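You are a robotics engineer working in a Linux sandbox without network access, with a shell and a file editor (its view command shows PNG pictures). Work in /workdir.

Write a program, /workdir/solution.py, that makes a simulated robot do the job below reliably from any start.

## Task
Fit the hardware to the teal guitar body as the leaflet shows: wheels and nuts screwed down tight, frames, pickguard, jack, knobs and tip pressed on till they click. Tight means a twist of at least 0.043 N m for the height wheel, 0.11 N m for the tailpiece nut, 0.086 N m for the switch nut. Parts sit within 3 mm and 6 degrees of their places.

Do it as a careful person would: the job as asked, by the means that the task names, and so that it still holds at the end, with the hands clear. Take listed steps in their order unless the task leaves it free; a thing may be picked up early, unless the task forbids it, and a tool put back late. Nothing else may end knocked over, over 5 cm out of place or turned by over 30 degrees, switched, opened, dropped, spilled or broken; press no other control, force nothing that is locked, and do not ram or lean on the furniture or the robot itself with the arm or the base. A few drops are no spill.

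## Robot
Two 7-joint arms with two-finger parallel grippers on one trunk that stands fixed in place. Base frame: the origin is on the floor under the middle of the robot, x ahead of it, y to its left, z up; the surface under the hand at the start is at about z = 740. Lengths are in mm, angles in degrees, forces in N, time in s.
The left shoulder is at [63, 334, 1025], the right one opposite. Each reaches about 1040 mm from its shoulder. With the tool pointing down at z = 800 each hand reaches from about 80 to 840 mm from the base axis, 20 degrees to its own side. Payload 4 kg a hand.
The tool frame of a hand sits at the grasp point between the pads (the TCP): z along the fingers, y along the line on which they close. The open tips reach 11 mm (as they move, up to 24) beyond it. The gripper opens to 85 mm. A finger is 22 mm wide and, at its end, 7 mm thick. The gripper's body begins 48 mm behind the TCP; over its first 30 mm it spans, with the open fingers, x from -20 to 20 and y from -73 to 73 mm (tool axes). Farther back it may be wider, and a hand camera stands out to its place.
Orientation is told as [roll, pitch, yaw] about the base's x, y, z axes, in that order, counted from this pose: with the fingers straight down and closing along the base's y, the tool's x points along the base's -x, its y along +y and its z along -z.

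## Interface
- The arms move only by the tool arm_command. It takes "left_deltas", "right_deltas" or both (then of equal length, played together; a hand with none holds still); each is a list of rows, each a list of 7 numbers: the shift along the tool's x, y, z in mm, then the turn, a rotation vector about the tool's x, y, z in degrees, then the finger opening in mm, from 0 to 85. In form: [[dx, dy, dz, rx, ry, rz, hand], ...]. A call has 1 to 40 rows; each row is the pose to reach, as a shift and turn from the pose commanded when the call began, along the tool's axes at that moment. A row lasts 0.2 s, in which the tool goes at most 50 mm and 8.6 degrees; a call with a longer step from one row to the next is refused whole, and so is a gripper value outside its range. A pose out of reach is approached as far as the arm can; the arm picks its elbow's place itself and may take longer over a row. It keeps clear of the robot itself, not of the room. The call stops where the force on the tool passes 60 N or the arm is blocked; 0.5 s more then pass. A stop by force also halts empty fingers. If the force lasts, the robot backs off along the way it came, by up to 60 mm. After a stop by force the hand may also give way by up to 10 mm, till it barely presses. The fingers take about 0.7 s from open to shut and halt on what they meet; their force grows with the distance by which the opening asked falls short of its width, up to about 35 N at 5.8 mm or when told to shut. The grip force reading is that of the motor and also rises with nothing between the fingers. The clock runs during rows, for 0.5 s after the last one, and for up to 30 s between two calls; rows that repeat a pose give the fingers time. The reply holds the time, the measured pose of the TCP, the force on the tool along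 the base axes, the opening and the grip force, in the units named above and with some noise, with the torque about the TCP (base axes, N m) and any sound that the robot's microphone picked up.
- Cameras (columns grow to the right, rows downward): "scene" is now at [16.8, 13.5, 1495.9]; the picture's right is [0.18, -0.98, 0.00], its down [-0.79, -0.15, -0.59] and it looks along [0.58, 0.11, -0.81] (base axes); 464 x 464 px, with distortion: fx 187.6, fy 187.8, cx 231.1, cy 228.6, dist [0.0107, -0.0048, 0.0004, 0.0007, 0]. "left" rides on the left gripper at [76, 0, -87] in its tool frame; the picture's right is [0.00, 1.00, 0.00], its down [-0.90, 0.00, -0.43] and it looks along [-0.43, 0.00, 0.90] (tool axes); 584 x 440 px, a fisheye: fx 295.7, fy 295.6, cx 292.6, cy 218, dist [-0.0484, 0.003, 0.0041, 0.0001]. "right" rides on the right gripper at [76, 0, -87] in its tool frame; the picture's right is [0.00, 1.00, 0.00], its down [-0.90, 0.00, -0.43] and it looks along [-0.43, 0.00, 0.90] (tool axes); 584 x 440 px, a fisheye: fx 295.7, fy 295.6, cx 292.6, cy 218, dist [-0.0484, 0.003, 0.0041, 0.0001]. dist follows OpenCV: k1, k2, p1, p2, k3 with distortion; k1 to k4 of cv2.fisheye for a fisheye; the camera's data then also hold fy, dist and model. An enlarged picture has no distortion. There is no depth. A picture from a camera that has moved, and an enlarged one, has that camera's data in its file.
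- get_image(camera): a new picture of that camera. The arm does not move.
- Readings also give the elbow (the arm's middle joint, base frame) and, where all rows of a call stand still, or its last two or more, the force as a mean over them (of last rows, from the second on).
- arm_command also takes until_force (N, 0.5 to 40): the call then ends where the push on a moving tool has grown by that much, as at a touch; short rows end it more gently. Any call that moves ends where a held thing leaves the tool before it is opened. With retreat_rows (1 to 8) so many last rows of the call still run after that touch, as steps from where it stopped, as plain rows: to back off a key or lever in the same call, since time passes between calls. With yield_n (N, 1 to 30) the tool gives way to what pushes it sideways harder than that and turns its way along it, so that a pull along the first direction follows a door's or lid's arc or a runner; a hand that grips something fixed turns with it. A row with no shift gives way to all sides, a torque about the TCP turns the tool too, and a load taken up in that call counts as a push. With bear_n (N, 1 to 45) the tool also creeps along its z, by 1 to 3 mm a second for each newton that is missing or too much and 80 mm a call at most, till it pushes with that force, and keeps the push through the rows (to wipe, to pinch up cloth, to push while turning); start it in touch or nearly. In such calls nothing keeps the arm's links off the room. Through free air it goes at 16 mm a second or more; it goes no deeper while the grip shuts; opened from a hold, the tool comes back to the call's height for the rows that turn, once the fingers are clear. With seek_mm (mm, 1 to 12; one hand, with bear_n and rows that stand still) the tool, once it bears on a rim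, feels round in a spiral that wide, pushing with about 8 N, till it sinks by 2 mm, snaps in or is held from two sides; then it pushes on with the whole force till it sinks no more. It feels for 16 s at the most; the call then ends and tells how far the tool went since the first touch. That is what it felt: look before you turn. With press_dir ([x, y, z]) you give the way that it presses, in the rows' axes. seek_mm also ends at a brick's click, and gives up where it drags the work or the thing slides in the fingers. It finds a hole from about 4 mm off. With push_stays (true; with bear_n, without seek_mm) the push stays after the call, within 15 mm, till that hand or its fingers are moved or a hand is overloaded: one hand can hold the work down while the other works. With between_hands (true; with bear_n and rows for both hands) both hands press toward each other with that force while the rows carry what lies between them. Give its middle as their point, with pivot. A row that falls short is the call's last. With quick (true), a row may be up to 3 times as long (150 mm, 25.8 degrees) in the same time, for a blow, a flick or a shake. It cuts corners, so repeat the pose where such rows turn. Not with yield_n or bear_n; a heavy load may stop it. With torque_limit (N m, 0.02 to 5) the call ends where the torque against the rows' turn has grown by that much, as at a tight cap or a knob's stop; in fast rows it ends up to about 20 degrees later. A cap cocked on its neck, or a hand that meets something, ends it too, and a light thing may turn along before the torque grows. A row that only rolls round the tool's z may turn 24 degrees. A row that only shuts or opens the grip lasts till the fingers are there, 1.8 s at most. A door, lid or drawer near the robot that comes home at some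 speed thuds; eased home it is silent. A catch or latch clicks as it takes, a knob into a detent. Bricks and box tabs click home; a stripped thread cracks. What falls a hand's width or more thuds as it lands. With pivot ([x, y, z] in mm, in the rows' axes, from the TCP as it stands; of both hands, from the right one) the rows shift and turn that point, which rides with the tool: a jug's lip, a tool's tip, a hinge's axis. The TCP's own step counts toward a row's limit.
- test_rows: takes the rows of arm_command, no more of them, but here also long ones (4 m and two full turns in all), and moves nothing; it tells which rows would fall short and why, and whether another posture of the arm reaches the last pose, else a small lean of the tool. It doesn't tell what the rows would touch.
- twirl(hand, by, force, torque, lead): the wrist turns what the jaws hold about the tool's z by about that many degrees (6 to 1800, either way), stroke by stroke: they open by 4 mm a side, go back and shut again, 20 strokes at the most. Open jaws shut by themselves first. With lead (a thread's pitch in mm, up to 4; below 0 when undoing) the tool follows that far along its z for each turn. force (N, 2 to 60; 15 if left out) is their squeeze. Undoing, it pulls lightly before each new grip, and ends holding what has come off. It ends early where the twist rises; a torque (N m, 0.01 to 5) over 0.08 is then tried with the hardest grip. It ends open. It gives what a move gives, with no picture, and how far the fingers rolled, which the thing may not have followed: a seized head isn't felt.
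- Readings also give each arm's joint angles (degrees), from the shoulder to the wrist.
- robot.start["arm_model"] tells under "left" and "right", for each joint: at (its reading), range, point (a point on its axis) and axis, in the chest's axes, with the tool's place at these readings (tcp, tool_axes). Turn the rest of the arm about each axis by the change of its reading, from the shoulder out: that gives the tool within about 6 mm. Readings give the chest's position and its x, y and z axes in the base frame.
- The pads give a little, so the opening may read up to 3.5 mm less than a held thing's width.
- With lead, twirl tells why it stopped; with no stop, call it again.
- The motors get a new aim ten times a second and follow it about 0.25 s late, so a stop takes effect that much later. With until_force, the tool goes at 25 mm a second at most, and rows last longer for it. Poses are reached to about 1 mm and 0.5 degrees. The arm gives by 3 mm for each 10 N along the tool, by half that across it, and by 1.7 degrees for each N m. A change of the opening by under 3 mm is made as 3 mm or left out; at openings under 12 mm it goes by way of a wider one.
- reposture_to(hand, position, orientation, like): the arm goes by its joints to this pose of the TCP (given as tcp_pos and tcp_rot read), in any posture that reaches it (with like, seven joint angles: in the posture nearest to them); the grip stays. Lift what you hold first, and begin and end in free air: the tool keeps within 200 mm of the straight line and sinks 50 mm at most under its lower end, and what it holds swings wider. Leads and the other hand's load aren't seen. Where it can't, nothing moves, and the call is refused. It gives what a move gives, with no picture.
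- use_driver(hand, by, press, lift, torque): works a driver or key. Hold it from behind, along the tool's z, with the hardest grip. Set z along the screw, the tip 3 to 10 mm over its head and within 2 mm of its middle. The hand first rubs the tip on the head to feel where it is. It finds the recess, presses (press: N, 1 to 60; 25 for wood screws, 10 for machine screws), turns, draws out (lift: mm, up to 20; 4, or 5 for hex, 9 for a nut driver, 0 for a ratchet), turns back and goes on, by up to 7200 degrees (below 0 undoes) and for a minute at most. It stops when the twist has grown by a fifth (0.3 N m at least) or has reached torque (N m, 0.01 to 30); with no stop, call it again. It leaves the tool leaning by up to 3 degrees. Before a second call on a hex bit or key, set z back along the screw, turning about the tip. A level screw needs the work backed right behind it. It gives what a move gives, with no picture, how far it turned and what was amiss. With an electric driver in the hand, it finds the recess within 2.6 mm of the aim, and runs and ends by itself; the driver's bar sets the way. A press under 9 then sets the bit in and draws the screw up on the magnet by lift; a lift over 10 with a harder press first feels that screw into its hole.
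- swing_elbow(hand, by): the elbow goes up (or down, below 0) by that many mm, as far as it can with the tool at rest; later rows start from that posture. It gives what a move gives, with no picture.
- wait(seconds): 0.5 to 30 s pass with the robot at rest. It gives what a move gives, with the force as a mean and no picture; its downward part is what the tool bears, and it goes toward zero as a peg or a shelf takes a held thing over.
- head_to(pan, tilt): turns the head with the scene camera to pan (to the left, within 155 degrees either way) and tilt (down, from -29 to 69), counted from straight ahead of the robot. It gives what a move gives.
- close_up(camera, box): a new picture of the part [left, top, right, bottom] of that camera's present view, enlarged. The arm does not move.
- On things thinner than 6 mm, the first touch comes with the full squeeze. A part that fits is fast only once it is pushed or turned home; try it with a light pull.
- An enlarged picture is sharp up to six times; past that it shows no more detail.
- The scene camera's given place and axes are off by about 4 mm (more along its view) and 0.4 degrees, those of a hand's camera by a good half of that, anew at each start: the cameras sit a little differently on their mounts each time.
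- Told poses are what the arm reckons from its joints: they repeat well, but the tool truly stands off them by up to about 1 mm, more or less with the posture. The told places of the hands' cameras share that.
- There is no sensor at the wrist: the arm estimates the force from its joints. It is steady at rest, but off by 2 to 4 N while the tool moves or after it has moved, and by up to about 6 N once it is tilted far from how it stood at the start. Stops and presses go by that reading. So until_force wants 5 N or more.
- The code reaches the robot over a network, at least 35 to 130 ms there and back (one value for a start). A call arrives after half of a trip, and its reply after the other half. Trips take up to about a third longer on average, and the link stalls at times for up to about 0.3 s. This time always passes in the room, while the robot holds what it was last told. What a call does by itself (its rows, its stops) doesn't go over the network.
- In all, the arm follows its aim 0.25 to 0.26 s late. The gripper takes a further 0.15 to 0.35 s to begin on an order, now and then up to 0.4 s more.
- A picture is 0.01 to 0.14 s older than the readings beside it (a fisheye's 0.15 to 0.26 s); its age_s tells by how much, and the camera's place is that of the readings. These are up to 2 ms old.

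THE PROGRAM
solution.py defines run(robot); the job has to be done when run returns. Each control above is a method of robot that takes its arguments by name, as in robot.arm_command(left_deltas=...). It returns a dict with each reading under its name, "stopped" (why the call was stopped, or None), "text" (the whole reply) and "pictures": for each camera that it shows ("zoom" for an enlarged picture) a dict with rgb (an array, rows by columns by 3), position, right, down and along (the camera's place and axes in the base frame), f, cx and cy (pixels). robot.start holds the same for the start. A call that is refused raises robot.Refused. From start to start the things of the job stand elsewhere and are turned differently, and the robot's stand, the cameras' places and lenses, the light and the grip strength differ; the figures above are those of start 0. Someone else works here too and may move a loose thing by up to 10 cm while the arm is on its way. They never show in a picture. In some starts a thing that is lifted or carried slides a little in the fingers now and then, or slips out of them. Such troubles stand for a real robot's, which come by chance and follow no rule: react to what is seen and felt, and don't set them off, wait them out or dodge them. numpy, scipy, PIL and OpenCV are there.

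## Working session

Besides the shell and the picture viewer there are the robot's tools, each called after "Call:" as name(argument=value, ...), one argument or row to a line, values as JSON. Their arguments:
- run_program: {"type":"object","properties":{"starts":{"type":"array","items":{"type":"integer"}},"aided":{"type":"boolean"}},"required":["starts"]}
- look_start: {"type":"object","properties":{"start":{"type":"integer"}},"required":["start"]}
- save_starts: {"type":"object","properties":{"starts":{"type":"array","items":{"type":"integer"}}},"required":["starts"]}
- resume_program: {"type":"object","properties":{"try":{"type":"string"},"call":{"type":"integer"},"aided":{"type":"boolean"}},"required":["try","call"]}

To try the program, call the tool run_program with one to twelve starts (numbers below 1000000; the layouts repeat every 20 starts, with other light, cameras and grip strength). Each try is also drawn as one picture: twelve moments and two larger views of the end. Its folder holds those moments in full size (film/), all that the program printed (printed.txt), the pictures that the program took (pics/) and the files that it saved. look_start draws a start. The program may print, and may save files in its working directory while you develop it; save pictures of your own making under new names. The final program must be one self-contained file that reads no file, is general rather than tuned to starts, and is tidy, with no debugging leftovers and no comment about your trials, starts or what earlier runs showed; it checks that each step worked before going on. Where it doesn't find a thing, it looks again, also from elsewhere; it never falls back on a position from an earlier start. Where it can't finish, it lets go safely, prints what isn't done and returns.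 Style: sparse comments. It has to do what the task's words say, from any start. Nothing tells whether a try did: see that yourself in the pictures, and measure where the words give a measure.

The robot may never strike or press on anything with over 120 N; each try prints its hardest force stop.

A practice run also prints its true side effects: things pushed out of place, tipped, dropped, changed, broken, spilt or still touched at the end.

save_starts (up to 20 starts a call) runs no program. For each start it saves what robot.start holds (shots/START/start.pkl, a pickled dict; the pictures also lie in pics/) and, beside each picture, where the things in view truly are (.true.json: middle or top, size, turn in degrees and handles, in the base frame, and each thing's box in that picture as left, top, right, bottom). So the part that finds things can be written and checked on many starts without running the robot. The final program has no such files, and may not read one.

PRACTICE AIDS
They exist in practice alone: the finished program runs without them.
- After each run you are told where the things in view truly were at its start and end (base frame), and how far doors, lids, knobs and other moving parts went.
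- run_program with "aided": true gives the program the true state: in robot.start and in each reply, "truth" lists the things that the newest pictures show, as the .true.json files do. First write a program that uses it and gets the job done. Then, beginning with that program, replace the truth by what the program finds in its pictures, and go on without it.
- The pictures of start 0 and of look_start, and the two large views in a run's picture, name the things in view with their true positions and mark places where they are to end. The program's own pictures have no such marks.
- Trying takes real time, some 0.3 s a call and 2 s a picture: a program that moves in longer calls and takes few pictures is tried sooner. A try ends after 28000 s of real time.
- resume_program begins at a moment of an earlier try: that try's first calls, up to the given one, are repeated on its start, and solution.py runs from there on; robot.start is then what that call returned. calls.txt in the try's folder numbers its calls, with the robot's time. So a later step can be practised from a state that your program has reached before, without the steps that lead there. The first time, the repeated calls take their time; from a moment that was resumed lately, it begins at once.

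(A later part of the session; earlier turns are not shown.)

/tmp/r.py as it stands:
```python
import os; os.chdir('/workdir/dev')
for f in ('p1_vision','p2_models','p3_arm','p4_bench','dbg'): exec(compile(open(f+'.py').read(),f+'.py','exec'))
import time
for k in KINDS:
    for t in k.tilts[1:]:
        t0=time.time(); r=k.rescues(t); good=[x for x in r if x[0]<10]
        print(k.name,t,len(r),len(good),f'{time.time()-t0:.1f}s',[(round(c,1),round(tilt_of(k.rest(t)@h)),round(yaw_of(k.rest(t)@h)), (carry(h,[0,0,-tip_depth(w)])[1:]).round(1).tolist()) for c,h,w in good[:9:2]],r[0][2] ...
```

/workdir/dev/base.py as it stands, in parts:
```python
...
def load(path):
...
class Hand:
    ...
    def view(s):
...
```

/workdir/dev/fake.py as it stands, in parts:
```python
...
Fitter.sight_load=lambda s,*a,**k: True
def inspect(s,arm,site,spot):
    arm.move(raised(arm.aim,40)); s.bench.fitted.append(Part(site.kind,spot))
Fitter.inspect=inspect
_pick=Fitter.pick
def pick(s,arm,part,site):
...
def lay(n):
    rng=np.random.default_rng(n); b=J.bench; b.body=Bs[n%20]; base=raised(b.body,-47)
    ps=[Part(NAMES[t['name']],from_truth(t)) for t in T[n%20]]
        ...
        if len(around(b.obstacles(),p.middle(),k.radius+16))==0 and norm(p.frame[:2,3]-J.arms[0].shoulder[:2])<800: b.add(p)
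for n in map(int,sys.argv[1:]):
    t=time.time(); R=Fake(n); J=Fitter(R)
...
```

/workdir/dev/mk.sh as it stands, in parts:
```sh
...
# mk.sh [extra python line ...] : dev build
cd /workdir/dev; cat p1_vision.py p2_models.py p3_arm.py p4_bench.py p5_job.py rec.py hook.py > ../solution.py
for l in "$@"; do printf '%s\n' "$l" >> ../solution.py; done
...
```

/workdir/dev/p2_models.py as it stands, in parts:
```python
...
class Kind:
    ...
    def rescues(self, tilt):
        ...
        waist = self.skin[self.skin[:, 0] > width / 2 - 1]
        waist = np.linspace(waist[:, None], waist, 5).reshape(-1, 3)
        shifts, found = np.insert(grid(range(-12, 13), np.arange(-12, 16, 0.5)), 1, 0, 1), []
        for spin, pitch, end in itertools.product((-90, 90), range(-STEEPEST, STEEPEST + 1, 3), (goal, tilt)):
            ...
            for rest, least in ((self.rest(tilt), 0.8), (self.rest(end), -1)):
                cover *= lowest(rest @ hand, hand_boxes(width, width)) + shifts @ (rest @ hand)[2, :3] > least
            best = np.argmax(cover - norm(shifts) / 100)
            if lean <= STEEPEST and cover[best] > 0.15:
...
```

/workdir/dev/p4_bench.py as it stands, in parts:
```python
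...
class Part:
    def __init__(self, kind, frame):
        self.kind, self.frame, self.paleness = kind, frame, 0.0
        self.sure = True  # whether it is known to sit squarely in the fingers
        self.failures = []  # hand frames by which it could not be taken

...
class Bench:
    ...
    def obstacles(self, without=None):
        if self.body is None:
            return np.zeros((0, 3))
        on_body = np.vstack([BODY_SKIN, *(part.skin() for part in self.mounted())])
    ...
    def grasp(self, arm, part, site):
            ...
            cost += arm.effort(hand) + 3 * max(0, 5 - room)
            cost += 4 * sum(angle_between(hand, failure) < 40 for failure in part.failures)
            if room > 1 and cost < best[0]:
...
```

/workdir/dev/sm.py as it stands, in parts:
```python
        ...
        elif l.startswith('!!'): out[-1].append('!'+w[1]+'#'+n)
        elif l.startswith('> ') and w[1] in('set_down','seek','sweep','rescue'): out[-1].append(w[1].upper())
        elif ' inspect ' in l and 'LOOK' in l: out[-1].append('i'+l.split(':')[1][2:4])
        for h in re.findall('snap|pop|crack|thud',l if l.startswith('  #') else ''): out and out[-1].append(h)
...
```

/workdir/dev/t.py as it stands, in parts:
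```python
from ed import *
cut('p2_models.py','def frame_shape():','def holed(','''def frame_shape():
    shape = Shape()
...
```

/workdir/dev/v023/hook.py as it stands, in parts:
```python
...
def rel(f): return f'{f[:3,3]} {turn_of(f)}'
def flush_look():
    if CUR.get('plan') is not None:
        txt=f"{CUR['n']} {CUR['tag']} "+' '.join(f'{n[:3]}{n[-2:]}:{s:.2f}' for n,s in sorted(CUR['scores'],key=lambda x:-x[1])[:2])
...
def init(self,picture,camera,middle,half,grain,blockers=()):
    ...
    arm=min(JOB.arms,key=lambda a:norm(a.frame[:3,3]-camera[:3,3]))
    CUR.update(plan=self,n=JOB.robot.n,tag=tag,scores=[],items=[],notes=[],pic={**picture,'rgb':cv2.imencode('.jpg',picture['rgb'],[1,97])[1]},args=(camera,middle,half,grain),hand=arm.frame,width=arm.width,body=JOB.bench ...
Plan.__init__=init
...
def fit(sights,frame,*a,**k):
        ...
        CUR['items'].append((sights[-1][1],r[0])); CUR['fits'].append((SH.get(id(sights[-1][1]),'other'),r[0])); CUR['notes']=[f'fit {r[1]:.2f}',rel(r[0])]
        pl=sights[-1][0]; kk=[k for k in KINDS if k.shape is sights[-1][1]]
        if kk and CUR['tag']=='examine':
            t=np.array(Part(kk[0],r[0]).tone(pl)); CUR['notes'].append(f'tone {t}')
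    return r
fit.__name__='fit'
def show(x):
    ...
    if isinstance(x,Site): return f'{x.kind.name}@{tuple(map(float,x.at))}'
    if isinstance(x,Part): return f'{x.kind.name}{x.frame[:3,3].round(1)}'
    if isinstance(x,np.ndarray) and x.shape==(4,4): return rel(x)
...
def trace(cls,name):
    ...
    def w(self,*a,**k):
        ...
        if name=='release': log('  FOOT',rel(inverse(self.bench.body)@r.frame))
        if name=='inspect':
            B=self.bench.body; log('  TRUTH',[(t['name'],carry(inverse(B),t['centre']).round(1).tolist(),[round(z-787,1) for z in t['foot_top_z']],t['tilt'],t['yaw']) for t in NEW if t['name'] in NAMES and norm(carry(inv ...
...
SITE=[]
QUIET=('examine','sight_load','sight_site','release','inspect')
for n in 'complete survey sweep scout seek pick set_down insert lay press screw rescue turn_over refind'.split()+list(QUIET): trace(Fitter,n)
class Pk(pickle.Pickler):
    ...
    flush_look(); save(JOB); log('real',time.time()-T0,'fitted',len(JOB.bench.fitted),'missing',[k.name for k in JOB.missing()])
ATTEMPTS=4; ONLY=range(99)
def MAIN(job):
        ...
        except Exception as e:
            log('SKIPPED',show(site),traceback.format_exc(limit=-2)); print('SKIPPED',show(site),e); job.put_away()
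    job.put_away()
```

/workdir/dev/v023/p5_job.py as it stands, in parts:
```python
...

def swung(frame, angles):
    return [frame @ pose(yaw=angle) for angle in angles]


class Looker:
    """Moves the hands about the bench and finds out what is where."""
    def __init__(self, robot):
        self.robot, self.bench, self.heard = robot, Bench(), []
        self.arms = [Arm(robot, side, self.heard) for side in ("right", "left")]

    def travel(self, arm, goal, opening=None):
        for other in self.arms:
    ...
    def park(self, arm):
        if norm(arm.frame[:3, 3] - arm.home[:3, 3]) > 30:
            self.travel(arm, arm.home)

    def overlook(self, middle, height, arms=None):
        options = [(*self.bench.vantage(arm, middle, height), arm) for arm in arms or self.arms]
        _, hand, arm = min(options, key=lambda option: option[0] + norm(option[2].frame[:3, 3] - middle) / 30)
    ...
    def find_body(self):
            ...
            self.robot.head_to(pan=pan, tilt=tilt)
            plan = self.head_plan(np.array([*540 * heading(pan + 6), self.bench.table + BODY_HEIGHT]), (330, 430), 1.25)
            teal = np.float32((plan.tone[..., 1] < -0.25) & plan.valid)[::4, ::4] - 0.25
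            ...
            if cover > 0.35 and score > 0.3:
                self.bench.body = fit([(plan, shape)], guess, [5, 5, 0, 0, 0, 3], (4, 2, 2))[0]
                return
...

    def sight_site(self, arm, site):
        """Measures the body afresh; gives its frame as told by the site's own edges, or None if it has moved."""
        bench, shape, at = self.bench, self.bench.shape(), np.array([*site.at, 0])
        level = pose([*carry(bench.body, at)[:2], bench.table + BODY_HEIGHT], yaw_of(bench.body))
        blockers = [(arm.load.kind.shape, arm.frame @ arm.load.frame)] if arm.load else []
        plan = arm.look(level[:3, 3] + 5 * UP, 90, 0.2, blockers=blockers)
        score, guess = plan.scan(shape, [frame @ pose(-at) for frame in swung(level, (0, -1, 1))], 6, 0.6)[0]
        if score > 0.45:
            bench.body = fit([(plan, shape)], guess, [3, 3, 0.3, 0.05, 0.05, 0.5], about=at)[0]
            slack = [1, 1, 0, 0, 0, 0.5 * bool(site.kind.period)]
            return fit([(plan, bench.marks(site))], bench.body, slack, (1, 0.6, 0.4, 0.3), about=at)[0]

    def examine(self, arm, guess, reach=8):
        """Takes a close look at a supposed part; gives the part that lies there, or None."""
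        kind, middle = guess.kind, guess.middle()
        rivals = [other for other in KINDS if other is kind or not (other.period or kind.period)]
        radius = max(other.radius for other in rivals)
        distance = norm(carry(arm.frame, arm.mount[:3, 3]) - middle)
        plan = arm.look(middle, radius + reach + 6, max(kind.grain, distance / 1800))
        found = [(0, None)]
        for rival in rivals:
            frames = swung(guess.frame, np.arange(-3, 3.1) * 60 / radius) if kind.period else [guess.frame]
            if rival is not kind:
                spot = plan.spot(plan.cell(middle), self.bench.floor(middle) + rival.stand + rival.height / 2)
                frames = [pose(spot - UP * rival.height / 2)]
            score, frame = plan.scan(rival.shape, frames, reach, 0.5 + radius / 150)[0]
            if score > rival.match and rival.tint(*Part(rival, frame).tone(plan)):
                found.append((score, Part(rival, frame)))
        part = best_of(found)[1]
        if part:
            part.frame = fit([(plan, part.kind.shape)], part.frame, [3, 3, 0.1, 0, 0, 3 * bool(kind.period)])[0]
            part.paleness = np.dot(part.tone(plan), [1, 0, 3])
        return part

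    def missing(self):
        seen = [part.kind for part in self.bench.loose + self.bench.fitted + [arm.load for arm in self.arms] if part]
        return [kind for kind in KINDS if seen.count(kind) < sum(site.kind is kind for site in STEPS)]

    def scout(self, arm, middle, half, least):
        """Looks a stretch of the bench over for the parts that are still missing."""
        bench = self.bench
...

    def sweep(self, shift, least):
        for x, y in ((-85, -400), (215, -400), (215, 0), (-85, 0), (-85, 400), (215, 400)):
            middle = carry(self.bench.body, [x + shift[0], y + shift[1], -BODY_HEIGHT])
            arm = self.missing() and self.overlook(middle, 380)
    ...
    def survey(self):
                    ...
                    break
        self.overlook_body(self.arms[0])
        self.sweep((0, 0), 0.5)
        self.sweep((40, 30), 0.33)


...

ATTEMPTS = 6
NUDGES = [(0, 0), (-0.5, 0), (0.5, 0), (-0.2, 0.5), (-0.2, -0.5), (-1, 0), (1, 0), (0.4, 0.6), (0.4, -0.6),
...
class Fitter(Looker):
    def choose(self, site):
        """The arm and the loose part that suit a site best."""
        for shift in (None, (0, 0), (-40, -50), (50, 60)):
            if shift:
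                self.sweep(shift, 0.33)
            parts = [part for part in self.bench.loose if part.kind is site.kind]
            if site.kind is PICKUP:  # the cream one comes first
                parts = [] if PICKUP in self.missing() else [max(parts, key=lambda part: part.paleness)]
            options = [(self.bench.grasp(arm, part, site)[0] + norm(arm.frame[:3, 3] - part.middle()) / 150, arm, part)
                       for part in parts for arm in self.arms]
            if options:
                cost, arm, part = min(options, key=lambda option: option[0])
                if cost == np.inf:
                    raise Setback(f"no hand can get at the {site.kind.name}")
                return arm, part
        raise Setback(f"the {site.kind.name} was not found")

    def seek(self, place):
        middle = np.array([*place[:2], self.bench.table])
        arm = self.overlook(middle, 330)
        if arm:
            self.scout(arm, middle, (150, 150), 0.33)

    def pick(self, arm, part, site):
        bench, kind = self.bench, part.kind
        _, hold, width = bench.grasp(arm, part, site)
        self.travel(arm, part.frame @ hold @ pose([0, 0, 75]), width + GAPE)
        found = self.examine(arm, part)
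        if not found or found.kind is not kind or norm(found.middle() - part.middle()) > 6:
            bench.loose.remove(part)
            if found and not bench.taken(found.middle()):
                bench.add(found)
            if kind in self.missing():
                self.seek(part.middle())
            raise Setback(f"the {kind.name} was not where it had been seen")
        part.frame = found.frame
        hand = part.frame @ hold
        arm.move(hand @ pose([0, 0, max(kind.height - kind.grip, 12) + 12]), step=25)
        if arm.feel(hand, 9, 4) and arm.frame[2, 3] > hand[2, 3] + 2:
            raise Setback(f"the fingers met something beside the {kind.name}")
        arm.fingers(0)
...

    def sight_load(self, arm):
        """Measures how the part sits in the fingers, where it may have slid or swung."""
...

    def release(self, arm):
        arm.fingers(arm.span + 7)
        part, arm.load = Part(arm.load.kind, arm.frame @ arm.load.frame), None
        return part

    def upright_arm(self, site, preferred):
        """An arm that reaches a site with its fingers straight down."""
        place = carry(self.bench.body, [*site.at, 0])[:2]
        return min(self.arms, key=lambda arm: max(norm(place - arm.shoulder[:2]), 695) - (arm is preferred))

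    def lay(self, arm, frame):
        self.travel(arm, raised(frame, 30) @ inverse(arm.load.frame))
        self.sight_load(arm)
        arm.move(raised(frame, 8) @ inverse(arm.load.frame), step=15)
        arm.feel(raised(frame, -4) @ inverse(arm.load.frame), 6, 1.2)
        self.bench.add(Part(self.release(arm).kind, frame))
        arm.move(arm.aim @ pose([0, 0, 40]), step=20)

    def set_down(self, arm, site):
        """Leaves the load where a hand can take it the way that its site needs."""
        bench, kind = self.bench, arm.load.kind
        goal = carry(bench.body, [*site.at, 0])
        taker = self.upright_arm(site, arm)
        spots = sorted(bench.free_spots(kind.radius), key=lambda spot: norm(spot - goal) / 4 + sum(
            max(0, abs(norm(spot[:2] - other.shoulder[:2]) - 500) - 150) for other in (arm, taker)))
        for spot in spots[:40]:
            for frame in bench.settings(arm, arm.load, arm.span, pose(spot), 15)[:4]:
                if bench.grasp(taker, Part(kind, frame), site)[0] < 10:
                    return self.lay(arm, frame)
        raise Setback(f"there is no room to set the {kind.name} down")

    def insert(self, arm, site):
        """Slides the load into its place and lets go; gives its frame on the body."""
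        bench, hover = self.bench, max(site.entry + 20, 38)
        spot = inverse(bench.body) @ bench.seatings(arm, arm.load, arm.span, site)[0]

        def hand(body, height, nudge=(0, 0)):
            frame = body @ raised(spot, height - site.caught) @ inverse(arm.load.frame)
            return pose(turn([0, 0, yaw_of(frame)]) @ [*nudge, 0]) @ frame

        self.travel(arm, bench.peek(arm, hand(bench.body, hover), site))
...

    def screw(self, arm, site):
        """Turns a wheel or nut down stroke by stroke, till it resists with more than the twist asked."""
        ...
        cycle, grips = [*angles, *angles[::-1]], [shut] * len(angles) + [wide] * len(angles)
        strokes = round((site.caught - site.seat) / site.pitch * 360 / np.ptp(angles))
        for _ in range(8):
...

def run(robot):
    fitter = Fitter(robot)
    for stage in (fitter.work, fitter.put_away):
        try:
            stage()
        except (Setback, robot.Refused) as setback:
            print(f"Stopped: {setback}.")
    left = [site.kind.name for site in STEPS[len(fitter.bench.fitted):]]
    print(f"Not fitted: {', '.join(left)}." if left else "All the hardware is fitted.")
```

```bash
cd /workdir/dev; cat > /tmp/e.py <<'E'
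import sys; sys.path.insert(0,'/workdir/dev')
from ed import *
sub('p2_models.py',
"""        waist = np.linspace(waist[:, None], waist, 5).reshape(-1, 3)
""","""        waist, boxes = np.insert(spread(hull_of(waist[:, 1:]), 1.5), 0, 0, 1), hand_boxes(width, width + GAPE)
""",
"""                cover *= lowest(rest @ hand, hand_boxes(width, width)) + shifts @ (rest @ hand)[2, :3] > least
""","""                room = min(lowest(rest @ hand, boxes) - least, lowest(rest @ hand, boxes[2:]) - 5)
                cover *= room + shifts @ (rest @ hand)[2, :3] > 0
""")
sub('p5_job.py','''def swung(frame, angles):
    return [frame @ pose(yaw=angle) for angle in angles]


''','',
"""            self.travel(arm, arm.home)
""","""            self.travel(arm, arm.home)
        if arm.tangled():
            arm.untangle()
""",
"self.bench.table + BODY_HEIGHT]), (330","TABLE + BODY_HEIGHT]), (330",
"self.bench.body = fit([(plan, shape)], guess, [5, 5, 0, 0, 0, 3], (4, 2, 2))[0]","self.bench.body = fit([(plan, shape)], guess, [5, 5, 0, 0, 0, 3], (4, 2, 2))[0]")
cut('p5_job.py',"    def sight_site(","    def sweep(",'''    def sight_site(self, arm, site):
        """Measures the body afresh; gives its frame as told by the site's own edges."""
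        bench, shape, at = self.bench, self.bench.shape(), np.array([*site.at, 0])
        level = pose([*carry(bench.body, at)[:2], TABLE + BODY_HEIGHT], yaw_of(bench.body))
        blockers = [(arm.load.kind.shape, arm.frame @ arm.load.frame)] if arm.load else []
        plan = arm.look(level[:3, 3] + 5 * UP, 90, 0.2, blockers=blockers)
        score, guess = best_of((score - 0.03 * abs(yaw), frame) for yaw in (0, -1, 1)
                               for score, frame in plan.scan(shape, [level @ pose(yaw=yaw) @ pose(-at)], 6, 0.6))
        if score < 0.42:
            self.overlook_body(arm)
            raise Setback("the body was not where it had been seen")
        bench.body = fit([(plan, shape)], guess, [3, 3, 0.3, 0.05, 0.05, 0.5], about=at)[0]
        slack = [1, 1, 0, 0, 0, 0.5 * bool(site.kind.period)]
        return fit([(plan, bench.marks(site))], bench.body, slack, (1, 0.6, 0.4, 0.3), about=at)[0]

    def examine(self, arm, guess):
        """Takes a close look at a supposed part; gives the part that lies there, or None."""
        bench, kind, middle = self.bench, guess.kind, guess.middle()
        rivals = [(other, other.rests[0]) for other in KINDS if not (other is kind or other.period or kind.period)]
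        rivals += [(kind, rest) for rest in kind.rests if kind in bench.upset]
        distance, floor = norm(carry(arm.frame, arm.mount[:3, 3]) - middle), bench.floor(middle)
        plan = arm.look(middle, max(kind.radius, RING.radius) + 14, max(kind.grain, distance / 1800))
        yaw = np.degrees(np.arctan2(guess.frame[1, 0], guess.frame[0, 0]))
        sways = np.arange(-3, 4) * 60 / kind.radius if kind.period or guess.tilt() else [0]
        options = [(kind, [frame @ pose(-middle) @ guess.frame for frame in swung(pose(middle), sways)])]
        for rival, rest in rivals:
            spot = plan.spot(plan.cell(middle), floor + Part(rival, rest).middle()[2])
            options.append((rival, rival.turns(pose([*spot[:2], floor], yaw), rest, 1.2)))
        found = [(0, None)]
        for n, (rival, frames) in enumerate(options):
            score, frame = plan.scan(rival.shape, frames, 8, 0.5 + rival.radius / 150)[0]
            if score > rival.match and rival.tint(*Part(rival, frame).tone(plan)):
                found.append((score + 0.02 * (n == 0 and guess in bench.loose), Part(rival, frame)))
        part = best_of(found)[1]
        if part:
            slack = [3, 3, 0.1, 0, 0, 3 * bool(kind.period or part.tilt())]
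            shift, support = fit([(plan, Shape().join(part.kind.shape, part.frame))], pose(), slack, about=part.middle())
            part.frame, part.paleness = shift @ part.frame, np.dot(part.tone(plan), [1, 0, 3])
            return part if support > 0.2 else None

    def missing(self):
        seen = [part.kind for part in self.bench.loose + self.bench.mounted() + [arm.load for arm in self.arms] if part]
        return [kind for kind in KINDS if seen.count(kind) < sum(site.kind is kind for site in STEPS)]

    def hints(self, plan, kind, tiles):
        """Yields (score, part) for the likeliest places of a kind in a wide view."""
        bench, upset = self.bench, kind in self.bench.upset
        for tile, rest in itertools.product(tiles, kind.rests if upset else kind.rests[:1]):
            floors = [bench.floor(tile + shift) for shift in grid((-50, 0, 50), (-50, 0, 50))]
            for level in (TABLE, TABLE + BODY_HEIGHT)[:1 + upset]:
                if any(abs(floor - level) < 9 for floor in floors):
                    for score, frame in plan.scan(kind.outline, kind.turns(pose([*tile, level]), rest, 3.8), 50, 1.6):
                        rise = bench.floor(Part(kind, frame).middle()) - level
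                        if abs(rise) < 9:
                            yield score, Part(kind, raised(frame, rise))

    def scout(self, arm, middle, half, least):
        """Looks a stretch of the bench over for the parts that are still missing."""
        bench = self.bench
        plan = arm.look(middle, np.add(half, 90), 0.8, zoom=False)
        plan.blockers = []
        tiles = middle[:2] + grid(*(np.arange(50 - size, size, 100) for size in half))
        for kind in sorted(self.missing(), key=lambda kind: -kind.radius):
            refuted = []
            for score, hint in sorted(self.hints(plan, kind, tiles), key=lambda hint: -hint[0]):
                if score < least or kind not in self.missing() or len(refuted) > (4 if kind in bench.upset else 1):
                    break
                if not bench.taken(hint.middle()) and not any(other.covers(hint.middle()) for other in refuted):
                    if not self.accept(self.examine(arm, hint)):
                        refuted.append(hint)

    def accept(self, part):
        if part and part.kind in self.missing() and not self.bench.taken(part.middle()):
            self.bench.add(part)
            return True
        return False

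    def seek(self, kind, place):
        """Looks round a place for a part that is no longer where it was, and may have toppled."""
        self.bench.upset.add(kind)
        middle = np.array([*place[:2], TABLE])
        arm = kind in self.missing() and self.overlook(middle, 300)
        if arm:
            self.scout(arm, middle, (150, 150), 0.33)

''')
sub('p5_job.py',"""        self.overlook_body(self.arms[0])
""","""        self.overlook_body(self.arms[0])
        bench.mat = bench.body
""")
E
python3 /tmp/e.py; python3 /tmp/r.py | cut -c1-200 | sed 's/np.float64//g'; cat vw.py; cat ex.py t3.py
```

```text
tailpiece nut 90 74 6 0.3s [((5.2), 36, 90, [-1.6, 8.3]), ((5.3), 33, 90, [-1.5, 8.4]), ((5.4), 39, 90, [-0.6, 7.8])] 17.7
tailpiece nut 180 74 6 0.3s [((4.3), 54, -90, [-3.3, 3.2]), ((4.6), 39, 90, [-1.2, 5.4]), ((4.8), 51, -90, [-2.1, 3.6])] 17.7
pickup 90 79 9 1.3s [((3.6), 36, 90, [-10.1, 7.9]), ((3.8), 54, -90, [-6.4, 5.7]), ((3.8), 39, 90, [-6.2, 7.7]), ((4.6), 51, -90, [-2.4, 11.4]), ((5.4
pickup 180 77 9 1.4s [((4.1), 54, -90, [-10.0, 15.1]), ((4.3), 51, -90, [-6.3, 15.3]), ((4.4), 33, 90, [-3.5, 18.2]), ((4.8), 39, 90, [-3.1, 13.4]), (
jack 63.5 93 25 0.1s [((1.1), 30, -90, [-2.2, 5.9]), ((1.1), 33, -90, [-2.5, 6.7]), ((1.2), 36, -90, [-1.4, 6.1]), ((1.2), 27, -90, [-3.3, 6.6]), ((1.
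jack 116 101 33 0.1s [((1.0), 27, -90, [-7.0, 9.9]), ((1.1), 24, -90, [-7.0, 11.2]), ((1.1), 30, -90, [-6.8, 8.5]), ((1.1), 33, -90, [-7.1, 7.1]), ((1
jack 180 93 25 0.1s [((1.2), 33, -90, [-4.9, 14.9]), ((1.2), 30, -90, [-4.7, 15.2]), ((1.2), 36, -90, [-6.2, 14.5]), ((1.3), 27, -90, [-3.6, 15.9]), (
knob 90 75 7 0.3s [((4.2), 36, 90, [-2.0, 8.0]), ((4.3), 57, -90, [0.9, 5.4]), ((4.4), 54, -90, [1.0, 5.7]), ((5.7), 42, 90, [3.8, 7.5])] 18.8
knob 180 76 8 0.3s [((3.4), 54, -90, [-3.8, 8.5]), ((3.6), 57, -90, [-4.3, 7.5]), ((3.8), 33, 90, [-1.1, 11.2]), ((5.0), 42, 90, [-1.6, 5.3])] 18.8
switch tip 90 70 4 0.2s [((5.6), 57, -90, [4.8, 5.3]), ((5.7), 54, -90, [4.3, 6.5])] 11.0
switch tip 180 74 6 0.2s [((4.7), 39, 90, [2.2, 9.5]), ((4.8), 36, 90, [3.0, 10.0]), ((5.2), 57, -90, [-0.3, 6.8])] 11.0
# vw.py size run:n[,n..] ... : redraw logged looks
for f in ('p1_vision','p2_models','p3_arm','p4_bench','dbg'): exec(open('/workdir/dev/'+f+'.py').read())
K={k.name:k for k in KINDS}
def looks(r): return {c['n']:c for c in pickle.load(open(f'/workdir/runs/{r}/looks.pkl','rb'))}
def plan_of(c): return Plan(un(c['pic']),*c['args'],[(gripper_shape(c['width']),c['hand'])])
def shape_of(c):
    b=Bench(); b.fitted=[Part(K[n],f) for n,f in c['fitted']]; return b.shape()
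if __name__=='__main__':
    ims=[]; size=int(sys.argv[1])
    for a in sys.argv[2:]:
        r,ns=a.split(':'); L=looks(r)
        for n in ns.split(','):
            c=L[abs(int(n))]; it=[(K[k].shape if k in K else shape_of(c),f) for k,f in c['fits'][-1:]]
            if c['tag']=='sight_load': it=[(K[c['load'][0]].shape,c['fits'][-1][1]@c['load'][1])]
            if c['tag']=='inspect': it=[]
            if not it and c['tag']=='sight_site': it=[(shape_of(c),c['body'])]
            ims.append(draw(plan_of(c),it if int(n)>0 else [],size,f"{r} {n} {c['tag']}"))
    sheet(ims,min(len(ims),1800//size))
# all rests/rivals on logged examines
import sys,glob,time
sys.argv,args=sys.argv[:1],sys.argv[1:]
__name__='x'
exec(open('/workdir/dev/vw.py').read()); cv2.setNumThreads(1)
def table(pl,middle,kinds,floor=740):
    o={}
    for k in kinds:
        for i,rest in enumerate(k.rests):
            z=carry(rest,UP*k.height/2)[2]; spot=pl.spot(pl.cell(middle),floor+z)-UP*z
            fr=[pose(spot,y)@rest for y in k.yaws(rest,min(8,90/k.radius))]
            s,f=pl.scan(k.shape,fr,8,0.5+max(k.radius,17)/150)[0]; o[k.name,i]=(s,len(pl.edges(k.shape,f)[0]),f,Part(k,f).tone(pl))
    return o
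R=[k for k in KINDS if not k.period]; out=[]
if args[0]=='lying':
    for r in ('0','7'):
        for c in pickle.load(open(f'/workdir/runs/025_start{r}/out.pkl','rb')):
            mid=c['mid']+(np.array([3,-6,3.]) if c['kind']=='jack' else 0)
            if c['kind']=='jack': mid=np.array([526.,-279,751])
            pl=Plan(un(c['pic']),c['cam'],mid,31,0.11); out.append((r,0,c['kind'],int(c['kind']!='switch nut'),table(pl,mid,R)))
    for r,ns in (('023_start4',(508,511,515,530,535,546,550,551)),('023_start8',(755,759,766,426,453))):
        L=looks(r)
        for n in ns: c=L[n]; out.append((r,n,'knob' if n>500 else 'jack',1,table(plan_of(c),c['args'][1],R)))
else:
    for d in args:
        prev=None
        for n,c in looks(d).items():
            if c['tag']=='examine': prev=c
            if c['tag']=='sight_load' and prev:
                k=K[c['load'][0]]
                if len(k.rests)>1 or not k.period: out.append((d,prev['n'],k.name,0,table(plan_of(prev),prev['args'][1],[k] if k.period else R,740 if prev['args'][1][2]<780 else 787)))
                prev=None
pickle.dump(out,open(f'/tmp/ex_{args[0]}.pkl','wb'))
import pickle,glob
for f in sorted(glob.glob('/tmp/ex_*.pkl')):
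  rows={}
  for r,n,k,i,o in pickle.load(open(f,'rb')):
    t=o[k,i]; same=max([(v[0],a[1]) for a,v in o.items() if a[0]==k and a[1]!=i],default=(0,0)); oth=max([(v[0],a[0][:2]+a[0][-2:]+str(a[1])) for a,v in o.items() if a[0]!=k],default=(0,''))
    rows.setdefault((k,i),[]).append(f'{t[0]*100:.0f}/{same[0]*100:.0f}r{same[1]}/{oth[0]*100:.0f}{oth[1]}')
  for k,v in rows.items(): print(k,' '.join(v))
```

```bash
cd /workdir/dev; cat > /tmp/e.py <<'E'
import sys; sys.path.insert(0,'/workdir/dev')
from ed import *
sub('p4_bench.py',"        if self.body is None:\n","        if self.leaflet is None:\n",
"""        self.sure = True  # whether it is known to sit squarely in the fingers
""","""        self.ready = True  # whether it is held well enough to be put in its place
""")
sub('p5_job.py',
"""for side in ("right", "left")]
""","""for side in ("right", "left")]
        self.shifts = itertools.cycle([(0, 0), (40, 30), (-40, -50), (50, -40), (-30, 60)])
""",
"""    def seek(self, kind, place):
        \"\"\"Looks round a place for a part that is no longer where it was, and may have toppled.\"\"\"
        self.bench.upset.add(kind)
        middle = np.array([*place[:2], TABLE])
        arm = kind in self.missing() and self.overlook(middle, 300)
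""","""    def seek(self, part):
        \"\"\"Looks for a part round the place where it last was.\"\"\"
        middle = np.array([*part.middle()[:2], TABLE])
        arm = part.kind in self.missing() and self.overlook(middle, 300)
""",
"""    def sweep(self, shift, least):
""","""    def sweep(self, least):
        shift = next(self.shifts)
""",
"carry(self.bench.body, [x + shift[0]","carry(self.bench.mat, [x + shift[0]",
"""        self.sweep((0, 0), 0.5)
        self.sweep((40, 30), 0.33)
""","""        self.sweep(0.5)
        self.sweep(0.33)
""","ATTEMPTS = 6","ATTEMPTS = 12")
cut('p5_job.py',"    def choose(self, site):","    def sight_load(",'''    def choose(self, site):
        """The arm and the loose part that suit a site best."""
        for search in (False, True):
            if search:
                self.sweep(0.33)
            parts = [part for part in self.bench.loose if part.kind is site.kind]
            if site.kind is PICKUP:  # the cream one comes first
                parts = [] if PICKUP in self.missing() else [max(parts, key=lambda part: part.paleness)]
            options = [(self.bench.grasp(arm, part, site)[0] + norm(arm.frame[:3, 3] - part.middle()) / 150, arm, part)
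                       for part in parts for arm in self.arms]
            cost, arm, part = min(options, key=lambda option: option[0], default=(np.inf, None, None))
            if cost < np.inf:
                return arm, part
        raise Setback(f"no hand can get at the {site.kind.name}" if parts else f"the {site.kind.name} was not found")

    def pick(self, arm, part, site):
        bench, kind = self.bench, part.kind
        _, hold, width = bench.grasp(arm, part, site)
        part.tried.append(part.frame @ hold)
        self.travel(arm, part.frame @ hold @ pose(APPROACH * UP), width + GAPE)
        found = self.examine(arm, part)
        if not (found and found.kind is kind and norm(found.middle() - part.middle()) < 6
                and angle_between(found.frame, part.frame) < 12):
            bench.loose.remove(part)
            self.accept(found)
            arm.lost = part
            raise Setback(f"the {kind.name} was not where it had been seen")
        part.frame = found.frame
        hand = part.frame @ hold
        arm.move(hand @ pose([0, 0, 26]), step=25)
        if arm.feel(hand, 9, 4) and arm.frame[2, 3] > hand[2, 3] + 2:
            raise Setback(f"the fingers met something beside the {kind.name}")
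        arm.fingers(0)
        if abs(arm.width - width) > 4:
            arm.fingers(width + GAPE)
            raise Setback(f"the fingers did not close on the {kind.name}")
        bench.loose.remove(part)
        held = inverse(arm.frame) @ part.frame
        held[1, 3] = inverse(hold)[1, 3]
        arm.load, arm.span = Part(kind, held), width
        arm.load.ready = not part.tilt()
        arm.move(raised(arm.aim, 12), step=12)

''')
sub('p4_bench.py',"self.failures = []  # hand frames by which it could not be taken","self.tried = []  # hand frames by which it could not be taken",
"angle_between(hand, failure) < 40 for failure in part.failures","angle_between(hand, other) < 40 for other in part.tried")
cut('p5_job.py',"    def release(self, arm):","    def screw(",'''    def release(self, arm):
        load, arm.load = arm.load, None
        arm.fingers(arm.span + 7)
        return Part(load.kind, arm.frame @ load.frame)

    def upright_arm(self, site, preferred):
        """An arm that reaches a site with its fingers straight down."""
        place = carry(self.bench.body, [*site.at, 0])[:2]
        return min(self.arms, key=lambda arm: max(norm(place - arm.shoulder[:2]), 695) - (arm is preferred))

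    def lay(self, arm, frame):
        hand = frame @ inverse(arm.load.frame)
        self.travel(arm, raised(hand, 30))
        arm.move(raised(hand, 12), step=15)
        arm.feel(raised(hand, -6), 6, 1.2)
        kind = self.release(arm).kind
        self.bench.add(Part(kind, frame))
        self.bench.upset.add(kind)
        arm.move(arm.aim @ pose([0, 0, 40]), step=20)

    def lodgings(self, arm, taker):
        """Yields frames at which the load can be set down in reach of the taker, upright and near ones first."""
        bench, load = self.bench, Part(arm.load.kind, arm.frame @ arm.load.frame)
        spots = sorted(bench.free_spots(load.kind.radius), key=lambda spot: norm(spot - load.middle()) / 4 + sum(
            max(0, abs(norm(spot[:2] - other.shoulder[:2]) - 500) - 150) for other in (arm, taker)))
        for tilt in load.kind.tilts:
            for spot in spots[:420:7] if tilt <= load.tilt() else []:
                frames = [frame @ load.kind.rest(tilt) for frame in swung(pose(spot), range(0, 360, 15))]
                yield from bench.settings(arm, arm.load, arm.span, frames)[::3]

    def set_down(self, arm, site):
        """Leaves the load where a hand can take it better."""
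        taker = self.upright_arm(site, arm)
        for frame in self.lodgings(arm, taker):
            part = Part(site.kind, frame)
            if self.bench.grasp(taker, part, site)[0] < (DETOUR if part.tilt() else 10):
                return self.lay(arm, frame)
        raise Setback(f"there is no room to set the {site.kind.name} down")

    def insert(self, arm, site):
        """Slides the load into its place and lets go."""
        bench, hover = self.bench, max(site.entry + 20, 38)
        spot = inverse(bench.body) @ bench.seatings(arm, arm.load, arm.span, site)[0]

        def hand(body, height, nudge=(0, 0)):
            frame = body @ raised(spot, height - site.caught) @ inverse(arm.load.frame)
            return pose(turn([0, 0, yaw_of(frame)]) @ [*nudge, 0]) @ frame

        self.travel(arm, bench.peek(arm, hand(bench.body, hover), site))
        body = self.sight_site(arm, site)
        arm.move(hand(body, hover), step=25)
        self.sight_load(arm)
        self.heard.clear()
        for nudge in NUDGES:
            arm.move(hand(body, site.entry + 4, nudge), step=15)
            arm.feel(hand(body, site.caught - 5, nudge), 7, 1.4)
            height = (inverse(body) @ arm.frame @ arm.load.frame)[2, 3]
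            if height < site.caught + min(2.5, (site.entry - site.caught) / 2):
                bench.placed = Part(self.release(arm).kind, spot)
                return
            arm.move(raised(arm.aim, site.entry + 5 - height), step=10)
        arm.load.ready = bool(site.kind.stand)  # a thin part is hard to pick up again
        raise Setback(f"the {site.kind.name} did not slide into its place")

    def press(self, arm, site):
        """Presses a part home from above with the fingertips."""
        kind, body = site.kind, self.bench.body
        yaw = yaw_of(inverse(body) @ arm.aim)
        yaw = site.yaw + 180 * round((yaw - site.yaw) / 180) if kind.period else yaw
        touch = body @ pose([*site.at, site.caught + kind.height + tip_depth(kind.thumbs)], yaw)
        push = np.array([*-0.3 * arm.outward(touch[:3, 3]), -1])  # a pressing arm gives outward as well as up
        over = pose(-5 * push) @ touch
        arm.move(raised(arm.aim, over[2, 3] + 3 - arm.aim[2, 3]), step=12)
        arm.move(over, kind.thumbs)
        for force in (30, 40):
            arm.feel(pose(33 * push) @ touch, force, 1.5)
            arm.move(over, step=10)
            if self.heard[-1:] in (["snap"], ["click"]):
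                return
        raise Setback(f"the {kind.name} did not click")

''')
cut('p5_job.py',"        strokes = round((site.caught","def run(",'''        lead, placed = site.pitch * np.ptp(angles) / 360, self.bench.placed
        strokes, twists = round((placed.frame[2, 3] - site.seat) / lead), []
        for _ in range(10):
            while strokes > 0:
                count = min(strokes, 40 // len(cycle))
                wind(cycle * count, grips * count, quick=True)
                strokes, twists = strokes - count, []
                placed.frame[2, 3] = max(site.seat, placed.frame[2, 3] - count * lead)
            # The twist that the fingers keep up depends on how they lie on the facets.
            twists = twists[-4:] + [resistance(angles[0] - 10 * k) for k in range(4)]
            if len(twists) == 8 and np.mean(twists) > 0.06 and sorted(twists)[-2] > site.twist + 0.02:
                return
            wind(angles[0] - np.array([20, 0]), wide, quick=True)
            strokes = 0 if np.mean(twists[-4:]) > 0.04 else int(220 / np.ptp(angles))
        raise Setback(f"the {kind.name} did not get tight")

    def visit(self, arm, site):
        over = self.bench.body @ site.frame(85)
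        self.travel(arm, min(swung(over, (0, 180)), key=arm.effort), max(40, site.kind.width + 7))
        self.sight_site(arm, site)

    def sees_placed(self, arm):
        bench, kind = self.bench, self.bench.placed.kind
        part = Part(kind, bench.body @ bench.placed.frame)
        plan = arm.look(part.middle(), kind.radius + 14, kind.grain,
                        blockers=[(bench.shape().block(MAT, -40, 0), bench.body)])
        return plan.scan(kind.shape, [part.frame], 2, 0.5 + kind.radius / 150)[0][0] > 0.5

    def deliver(self, site):
        for _ in range(6):
            arm = next((arm for arm in self.arms if arm.load), None)
            if not arm:
                arm, part = self.choose(site)
                self.pick(arm, part, site)
            if arm.load.ready and self.bench.seatings(arm, arm.load, arm.span, site):
                self.insert(arm, site)
                return arm
            self.set_down(arm, site)
        raise Setback(f"the {site.kind.name} cannot be held the way that its place needs")

    def resume(self, site):
        """Goes back to a part that was left unfastened, and makes sure that it is still there."""
        bench, part = self.bench, Part(site.kind, self.bench.body @ self.bench.placed.frame)
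        arm = self.upright_arm(site, min(self.arms, key=lambda arm: norm(arm.frame[:3, 3] - part.middle())))
        self.visit(arm, site)
        if not self.sees_placed(arm):
            bench.placed, arm.lost = None, part
            raise Setback(f"the {site.kind.name} has left its place")
        return arm

    def fasten(self, arm, site):
        bench, kind = self.bench, site.kind
        if (site.clicks or site.pitch) and self.upright_arm(site, arm) is not arm:
            arm = self.upright_arm(site, arm)
            self.visit(arm, site)
        if site.clicks:
            self.press(arm, site)
        if site.pitch:
            self.screw(arm, site)
        bench.placed.frame[2, 3] = site.seat
        arm.move(raised(arm.aim, bench.body[2, 3] + 85 - arm.aim[2, 3]), max(arm.opening, kind.width + 7), step=20)
        if not self.sees_placed(arm):
            raise Setback(f"the {kind.name} is not seen in its place")
        bench.fitted, bench.placed = bench.mounted(), None

    def recover(self):
        for arm in self.arms:
            if arm.frame[2, 3] < self.bench.floor(arm.frame[:3, 3]) + 70:
                arm.move(raised(arm.aim, 40), step=15)
            if arm.lost:
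                part, arm.lost = arm.lost, None
                self.seek(part)
            if arm.tangled() and not arm.load:
                self.park(arm)

    def complete(self, site):
        for _ in range(ATTEMPTS):
            try:
                self.recover()
                return self.fasten(self.resume(site) if self.bench.placed else self.deliver(site), site)
            except (Setback, self.robot.Refused) as setback:
                trouble = setback
                self.bench.upset.add(site.kind)
        raise trouble

    def work(self):
        self.survey()
        for site in STEPS:
            self.complete(site)

    def unload(self, arm):
        """Sets down what a hand still holds, if need be right below it."""
        if arm.load:
            for frame in self.lodgings(arm, arm):
                return self.lay(arm, frame)
            arm.feel(raised(arm.aim, TABLE - arm.aim[2, 3]), 6, 3)
            self.release(arm)


''')
cut('p5_job.py',"def run(",None,'''def run(robot):
    fitter = Fitter(robot)
    tidying = [functools.partial(action, arm) for action in (fitter.unload, fitter.park) for arm in fitter.arms]
    for stage in (fitter.work, *tidying):
        try:
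            stage()
        except (Setback, robot.Refused) as setback:
            print(f"Stopped: {setback}.")
    left = [site.kind.name for site in STEPS[len(fitter.bench.fitted):]]
    print(f"Not fitted: {', '.join(left)}." if left else "All the hardware is fitted.")
''')
sub('hook.py',"if name=='inspect':","if name=='fasten':",
"QUIET=('examine','sight_load','sight_site','release','inspect')","QUIET=('examine','sight_load','sight_site','release','fasten','sees_placed')",
"screw rescue turn_over refind'","screw resume visit'",
"ATTEMPTS=4; ONLY","ATTEMPTS=8; ONLY",
"""print('SKIPPED',show(site),e); job.put_away()
    job.put_away()""","""print('SKIPPED',show(site),e); put_away(job)
    put_away(job)
def put_away(job):
    job.bench.fitted,job.bench.placed=job.bench.mounted(),None
    for f in (job.unload,job.park):
        for a in job.arms: f(a)""",
"return f'{x.kind.name}{x.frame[:3,3].round(1)}'","return f'{x.kind.name}{x.frame[:3,3].round(1)}'+(f'/{x.tilt()}/{np.degrees(np.arctan2(x.frame[1,0],x.frame[0,0])):.0f}' if x.tilt() else '')",
"""        pl=sights[-1][0]; kk=[k for k in KINDS if k.shape is sights[-1][1]]
        if kk and CUR['tag']=='examine':
            t=np.array(Part(kk[0],r[0]).tone(pl)); CUR['notes'].append(f'tone {t}')
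""","""        if CUR['tag']=='examine': CUR['notes'][1:]=[]
""",
"""        flush_look()
        if name=='sight_load'""","""        if name=='examine' and r: CUR['notes'].append(f"tone {np.array(r.tone(CUR['plan']))}"); CUR['fits'].append((r.kind.name,r.frame))
        flush_look()
        if name=='sight_load'""",
"for p in JOB.bench.fitted])","for p in JOB.bench.mounted()])")
sub('sm.py',"' inspect ' in l","' sees_placed ' in l","'sweep','rescue')","'sweep','resume')")
sub('fake.py',"""def inspect(s,arm,site,spot):
    arm.move(raised(arm.aim,40)); s.bench.fitted.append(Part(site.kind,spot))
Fitter.inspect=inspect
""","Fitter.sees_placed=lambda *a:True\n","[0]*6+[","[0,20,0,0,0,50]+[","b.body=Bs[n%20];","b.mat=b.body=Bs[n%20];",
"""for n in map(int""","""def topple(n):
    rng=np.random.default_rng(n)
    for p in J.bench.loose:
        if len(p.kind.tilts)>1:
            old=p.frame; mid=p.middle()[:2]
            for _ in range(20):
                p.frame=pose([*(mid+rng.uniform(-20,20,2)),740],rng.uniform(0,360))@p.kind.rest(p.kind.tilts[1 if rng.random()<.7 else -1])
                if len(around(J.bench.obstacles(p),p.middle(),p.kind.radius+6))==0: break
            else: p.frame=old
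_lay=Fitter.lay
def lay_(s,arm,f): print(f'     lay tilt {tilt_of(f):.0f} moved {norm(f[:3,3]-arm.frame[:3,3]):.0f} z {f[2,3]:.0f}'); _lay(s,arm,f)
Fitter.lay=lay_
Fitter.sweep=lambda *a:0
for n in map(int""","    lay(n)\n","    lay(n)\n    if n>=100: topple(n)\n")
E
python3 /tmp/e.py; ./mk.sh; (timeout 550 python3 fake.py 0 1 2 3 4 5 6 7 8 9 > /tmp/f1.txt 2>&1 &  timeout 550 python3 fake.py 100 101 102 > /tmp/f2.txt 2>&1; wait); cat /tmp/f1.txt /tmp/f2.txt | cut -c1-150
```

```text
Traceback (most recent call last):
  File "p5_job.py", line 446, in complete
    return self.fasten(self.resume(site) if self.bench.placed else self.deliver(site), site)
                                                                   ~~~~~~~~~~~~^^^^^^
  File "p5_job.py", line 404, in deliver
    self.set_down(arm, site)
    ~~~~~~~~~~~~~^^^^^^^^^^^
  File "p5_job.py", line 291, in set_down
    raise Setback(f"there is no room to set the {site.kind.name} down")
Setback: there is no room to set the pickguard down
   strain 175.93581421940462 10.999999999999998
   pickguard right dist 726 cost 10 tilt 3 w 55
   jack right dist 535 cost 16 tilt 0 w 16
     lay tilt 0 moved 256 z 740
0 20 sim 896 cpu 16
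   tailpiece left dist 526 cost 7 tilt 0 w 20
   pickup frame right dist 818 cost 30 tilt 24 w 46
   jack right dist 596 cost 16 tilt 0 w 16
     lay tilt 0 moved 151 z 740
1 20 sim 898 cpu 18
   tailpiece nut left dist 780 cost 15 tilt 15 w 18
   pickup right dist 304 cost 7 tilt 6 w 36
   knob left dist 247 cost 9 tilt 9 w 19
   switch nut right dist 297 cost 6 tilt 6 w 19
2 20 sim 895 cpu 12
   strain 176.73731637466835 10.999999999999998
   strain 176.91367048760432 10.999999999999998
   height wheel left dist 250 cost 9 tilt 9 w 17
   pickup right dist 279 cost 6 tilt 6 w 36
   knob left dist 235 cost 12 tilt 12 w 19
   switch tip right dist 304 cost 6 tilt 6 w 11
3 20 sim 911 cpu 13
   strain 174.58213100535767 10.999999999999998
   height wheel left dist 659 cost 17 tilt 15 w 17
   bridge left dist 704 cost 91 tilt 9 w 15
   pickup right dist 293 cost 6 tilt 6 w 36
   pickup frame right dist 768 cost 12 tilt 12 w 46
   jack right dist 693 cost 15 tilt 15 w 16
4 20 sim 899 cpu 13
   pickguard right dist 275 cost 13 tilt 12 w 55
5 20 sim 889 cpu 15
   height wheel left dist 735 cost 6 tilt 6 w 17
   pickguard right dist 786 cost 59 tilt 17 w 55
6 8 sim 481 cpu 6
   strain 172.166746003087 10.999999999999998
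   pickup frame right dist 791 cost 37 tilt 15 w 10
     lay tilt 0 moved 219 z 740
   jack right dist 704 cost 15 tilt 15 w 16
   switch nut right dist 759 cost 9 tilt 9 w 19
7 20 sim 913 cpu 16
   jack right dist 570 cost 9 tilt 9 w 16
   control plate left dist 719 cost 10 tilt 3 w 32
   knob left dist 317 cost 6 tilt 6 w 19
   switch tip right dist 740 cost 6 tilt 6 w 11
8 20 sim 898 cpu 16
   tailpiece nut left dist 313 cost 6 tilt 6 w 18
   pickup right dist 294 cost 13 tilt 6 w 68
   jack right dist 454 cost 15 tilt 15 w 16
9 20 sim 890 cpu 14
Traceback (most recent call last):
  File "p5_job.py", line 450, in complete
    raise trouble
  File "p5_job.py", line 446, in complete
    return self.fasten(self.resume(site) if self.bench.placed else self.deliver(site), site)
                                                                   ~~~~~~~~~~~~^^^^^^
  File "p5_job.py", line 405, in deliver
    raise Setback(f"the {site.kind.name} cannot be held the way that its place needs")
Setback: the pickup cannot be held the way that its place needs
Traceback (most recent call last):
  File "p5_job.py", line 446, in complete
    return self.fasten(self.resume(site) if self.bench.placed else self.deliver(site), site)
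                                                                   ~~~~~~~~~~~~^^^^^^
  File "p5_job.py", line 399, in deliver
    arm, part = self.choose(site)
                ~~~~~~~~~~~^^^^^^
  File "p5_job.py", line 208, in choose
    raise Setback(f"no hand can get at the {site.kind.name}" if parts else f"the {site.kind.name} was not found")
Setback: no hand can get at the tailpiece nut
   strain 175.93581421940462 10.999999999999998
   tailpiece nut left dist 479 cost 9 tilt 54 w 17.7
     lay tilt 0 moved 44 z 740
   tailpiece nut left dist 571 cost 16 tilt 57 w 17.7
     lay tilt 0 moved 43 z 740
     lay tilt 0 moved 300 z 740
   pickup right dist 403 cost 16 tilt 180 w 67.99731943475248
     lay tilt 180 moved 7 z 765
   pickup right dist 398 cost 7 tilt 144 w 67.99731943475248
     lay tilt 180 moved 9 z 765
     lay tilt 180 moved 9 z 765
     lay tilt 180 moved 9 z 765
     lay tilt 180 moved 9 z 765
     lay tilt 180 moved 9 z 765
     lay tilt 180 moved 9 z 765
100 7 sim 620 cpu 17
   tailpiece left dist 526 cost 7 tilt 0 w 20
   tailpiece nut left dist 396 cost 16 tilt 90 w 17.7
     lay tilt 90 moved 32 z 749
   tailpiece nut left dist 400 cost 9 tilt 54 w 17.7
     lay tilt 0 moved 109 z 740
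   tailpiece nut left dist 497 cost 16 tilt 90 w 17.7
     lay tilt 90 moved 31 z 749
   tailpiece nut left dist 499 cost 9 tilt 54 w 17.7
     lay tilt 0 moved 42 z 740
   pickup left dist 608 cost 17 tilt 90 w 67.99731943475248
     lay tilt 90 moved 458 z 805
   pickup left dist 696 cost 17 tilt 90 w 67.99731943475248
     lay tilt 90 moved 22 z 758
   pickup left dist 500 cost 8 tilt 57 w 67.99731943475248
     lay tilt 0 moved 34 z 787
     lay tilt 0 moved 219 z 740
   pickup frame right dist 818 cost 24 tilt 24 w 46
     lay tilt 0 moved 74 z 740
   knob left dist 494 cost 9 tilt 57 w 18.8
     lay tilt 0 moved 43 z 740
   knob left dist 473 cost 16 tilt 90 w 18.8
     lay tilt 90 moved 31 z 749
   knob left dist 472 cost 8 tilt 54 w 18.8
     lay tilt 0 moved 55 z 740
   knob left dist 708 cost 17 tilt 90 w 18.8
     lay tilt 90 moved 64 z 749
   knob left dist 655 cost 9 tilt 54 w 18.8
     lay tilt 0 moved 39 z 740
   knob right dist 548 cost 17 tilt 90 w 18.8
     lay tilt 90 moved 29 z 749
   knob right dist 554 cost 17 tilt 57 w 18.8
     lay tilt 0 moved 271 z 787
   switch tip left dist 948 cost 6 tilt 33 w 11.0
     lay tilt 0 moved 289 z 740
101 20 sim 1303 cpu 35
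   tailpiece nut left dist 336 cost 6 tilt 141 w 17.7
     lay tilt 90 moved 137 z 749
   tailpiece nut left dist 468 cost 6 tilt 54 w 17.7
     lay tilt 0 moved 50 z 740
102 5 sim 346 cpu 8
```

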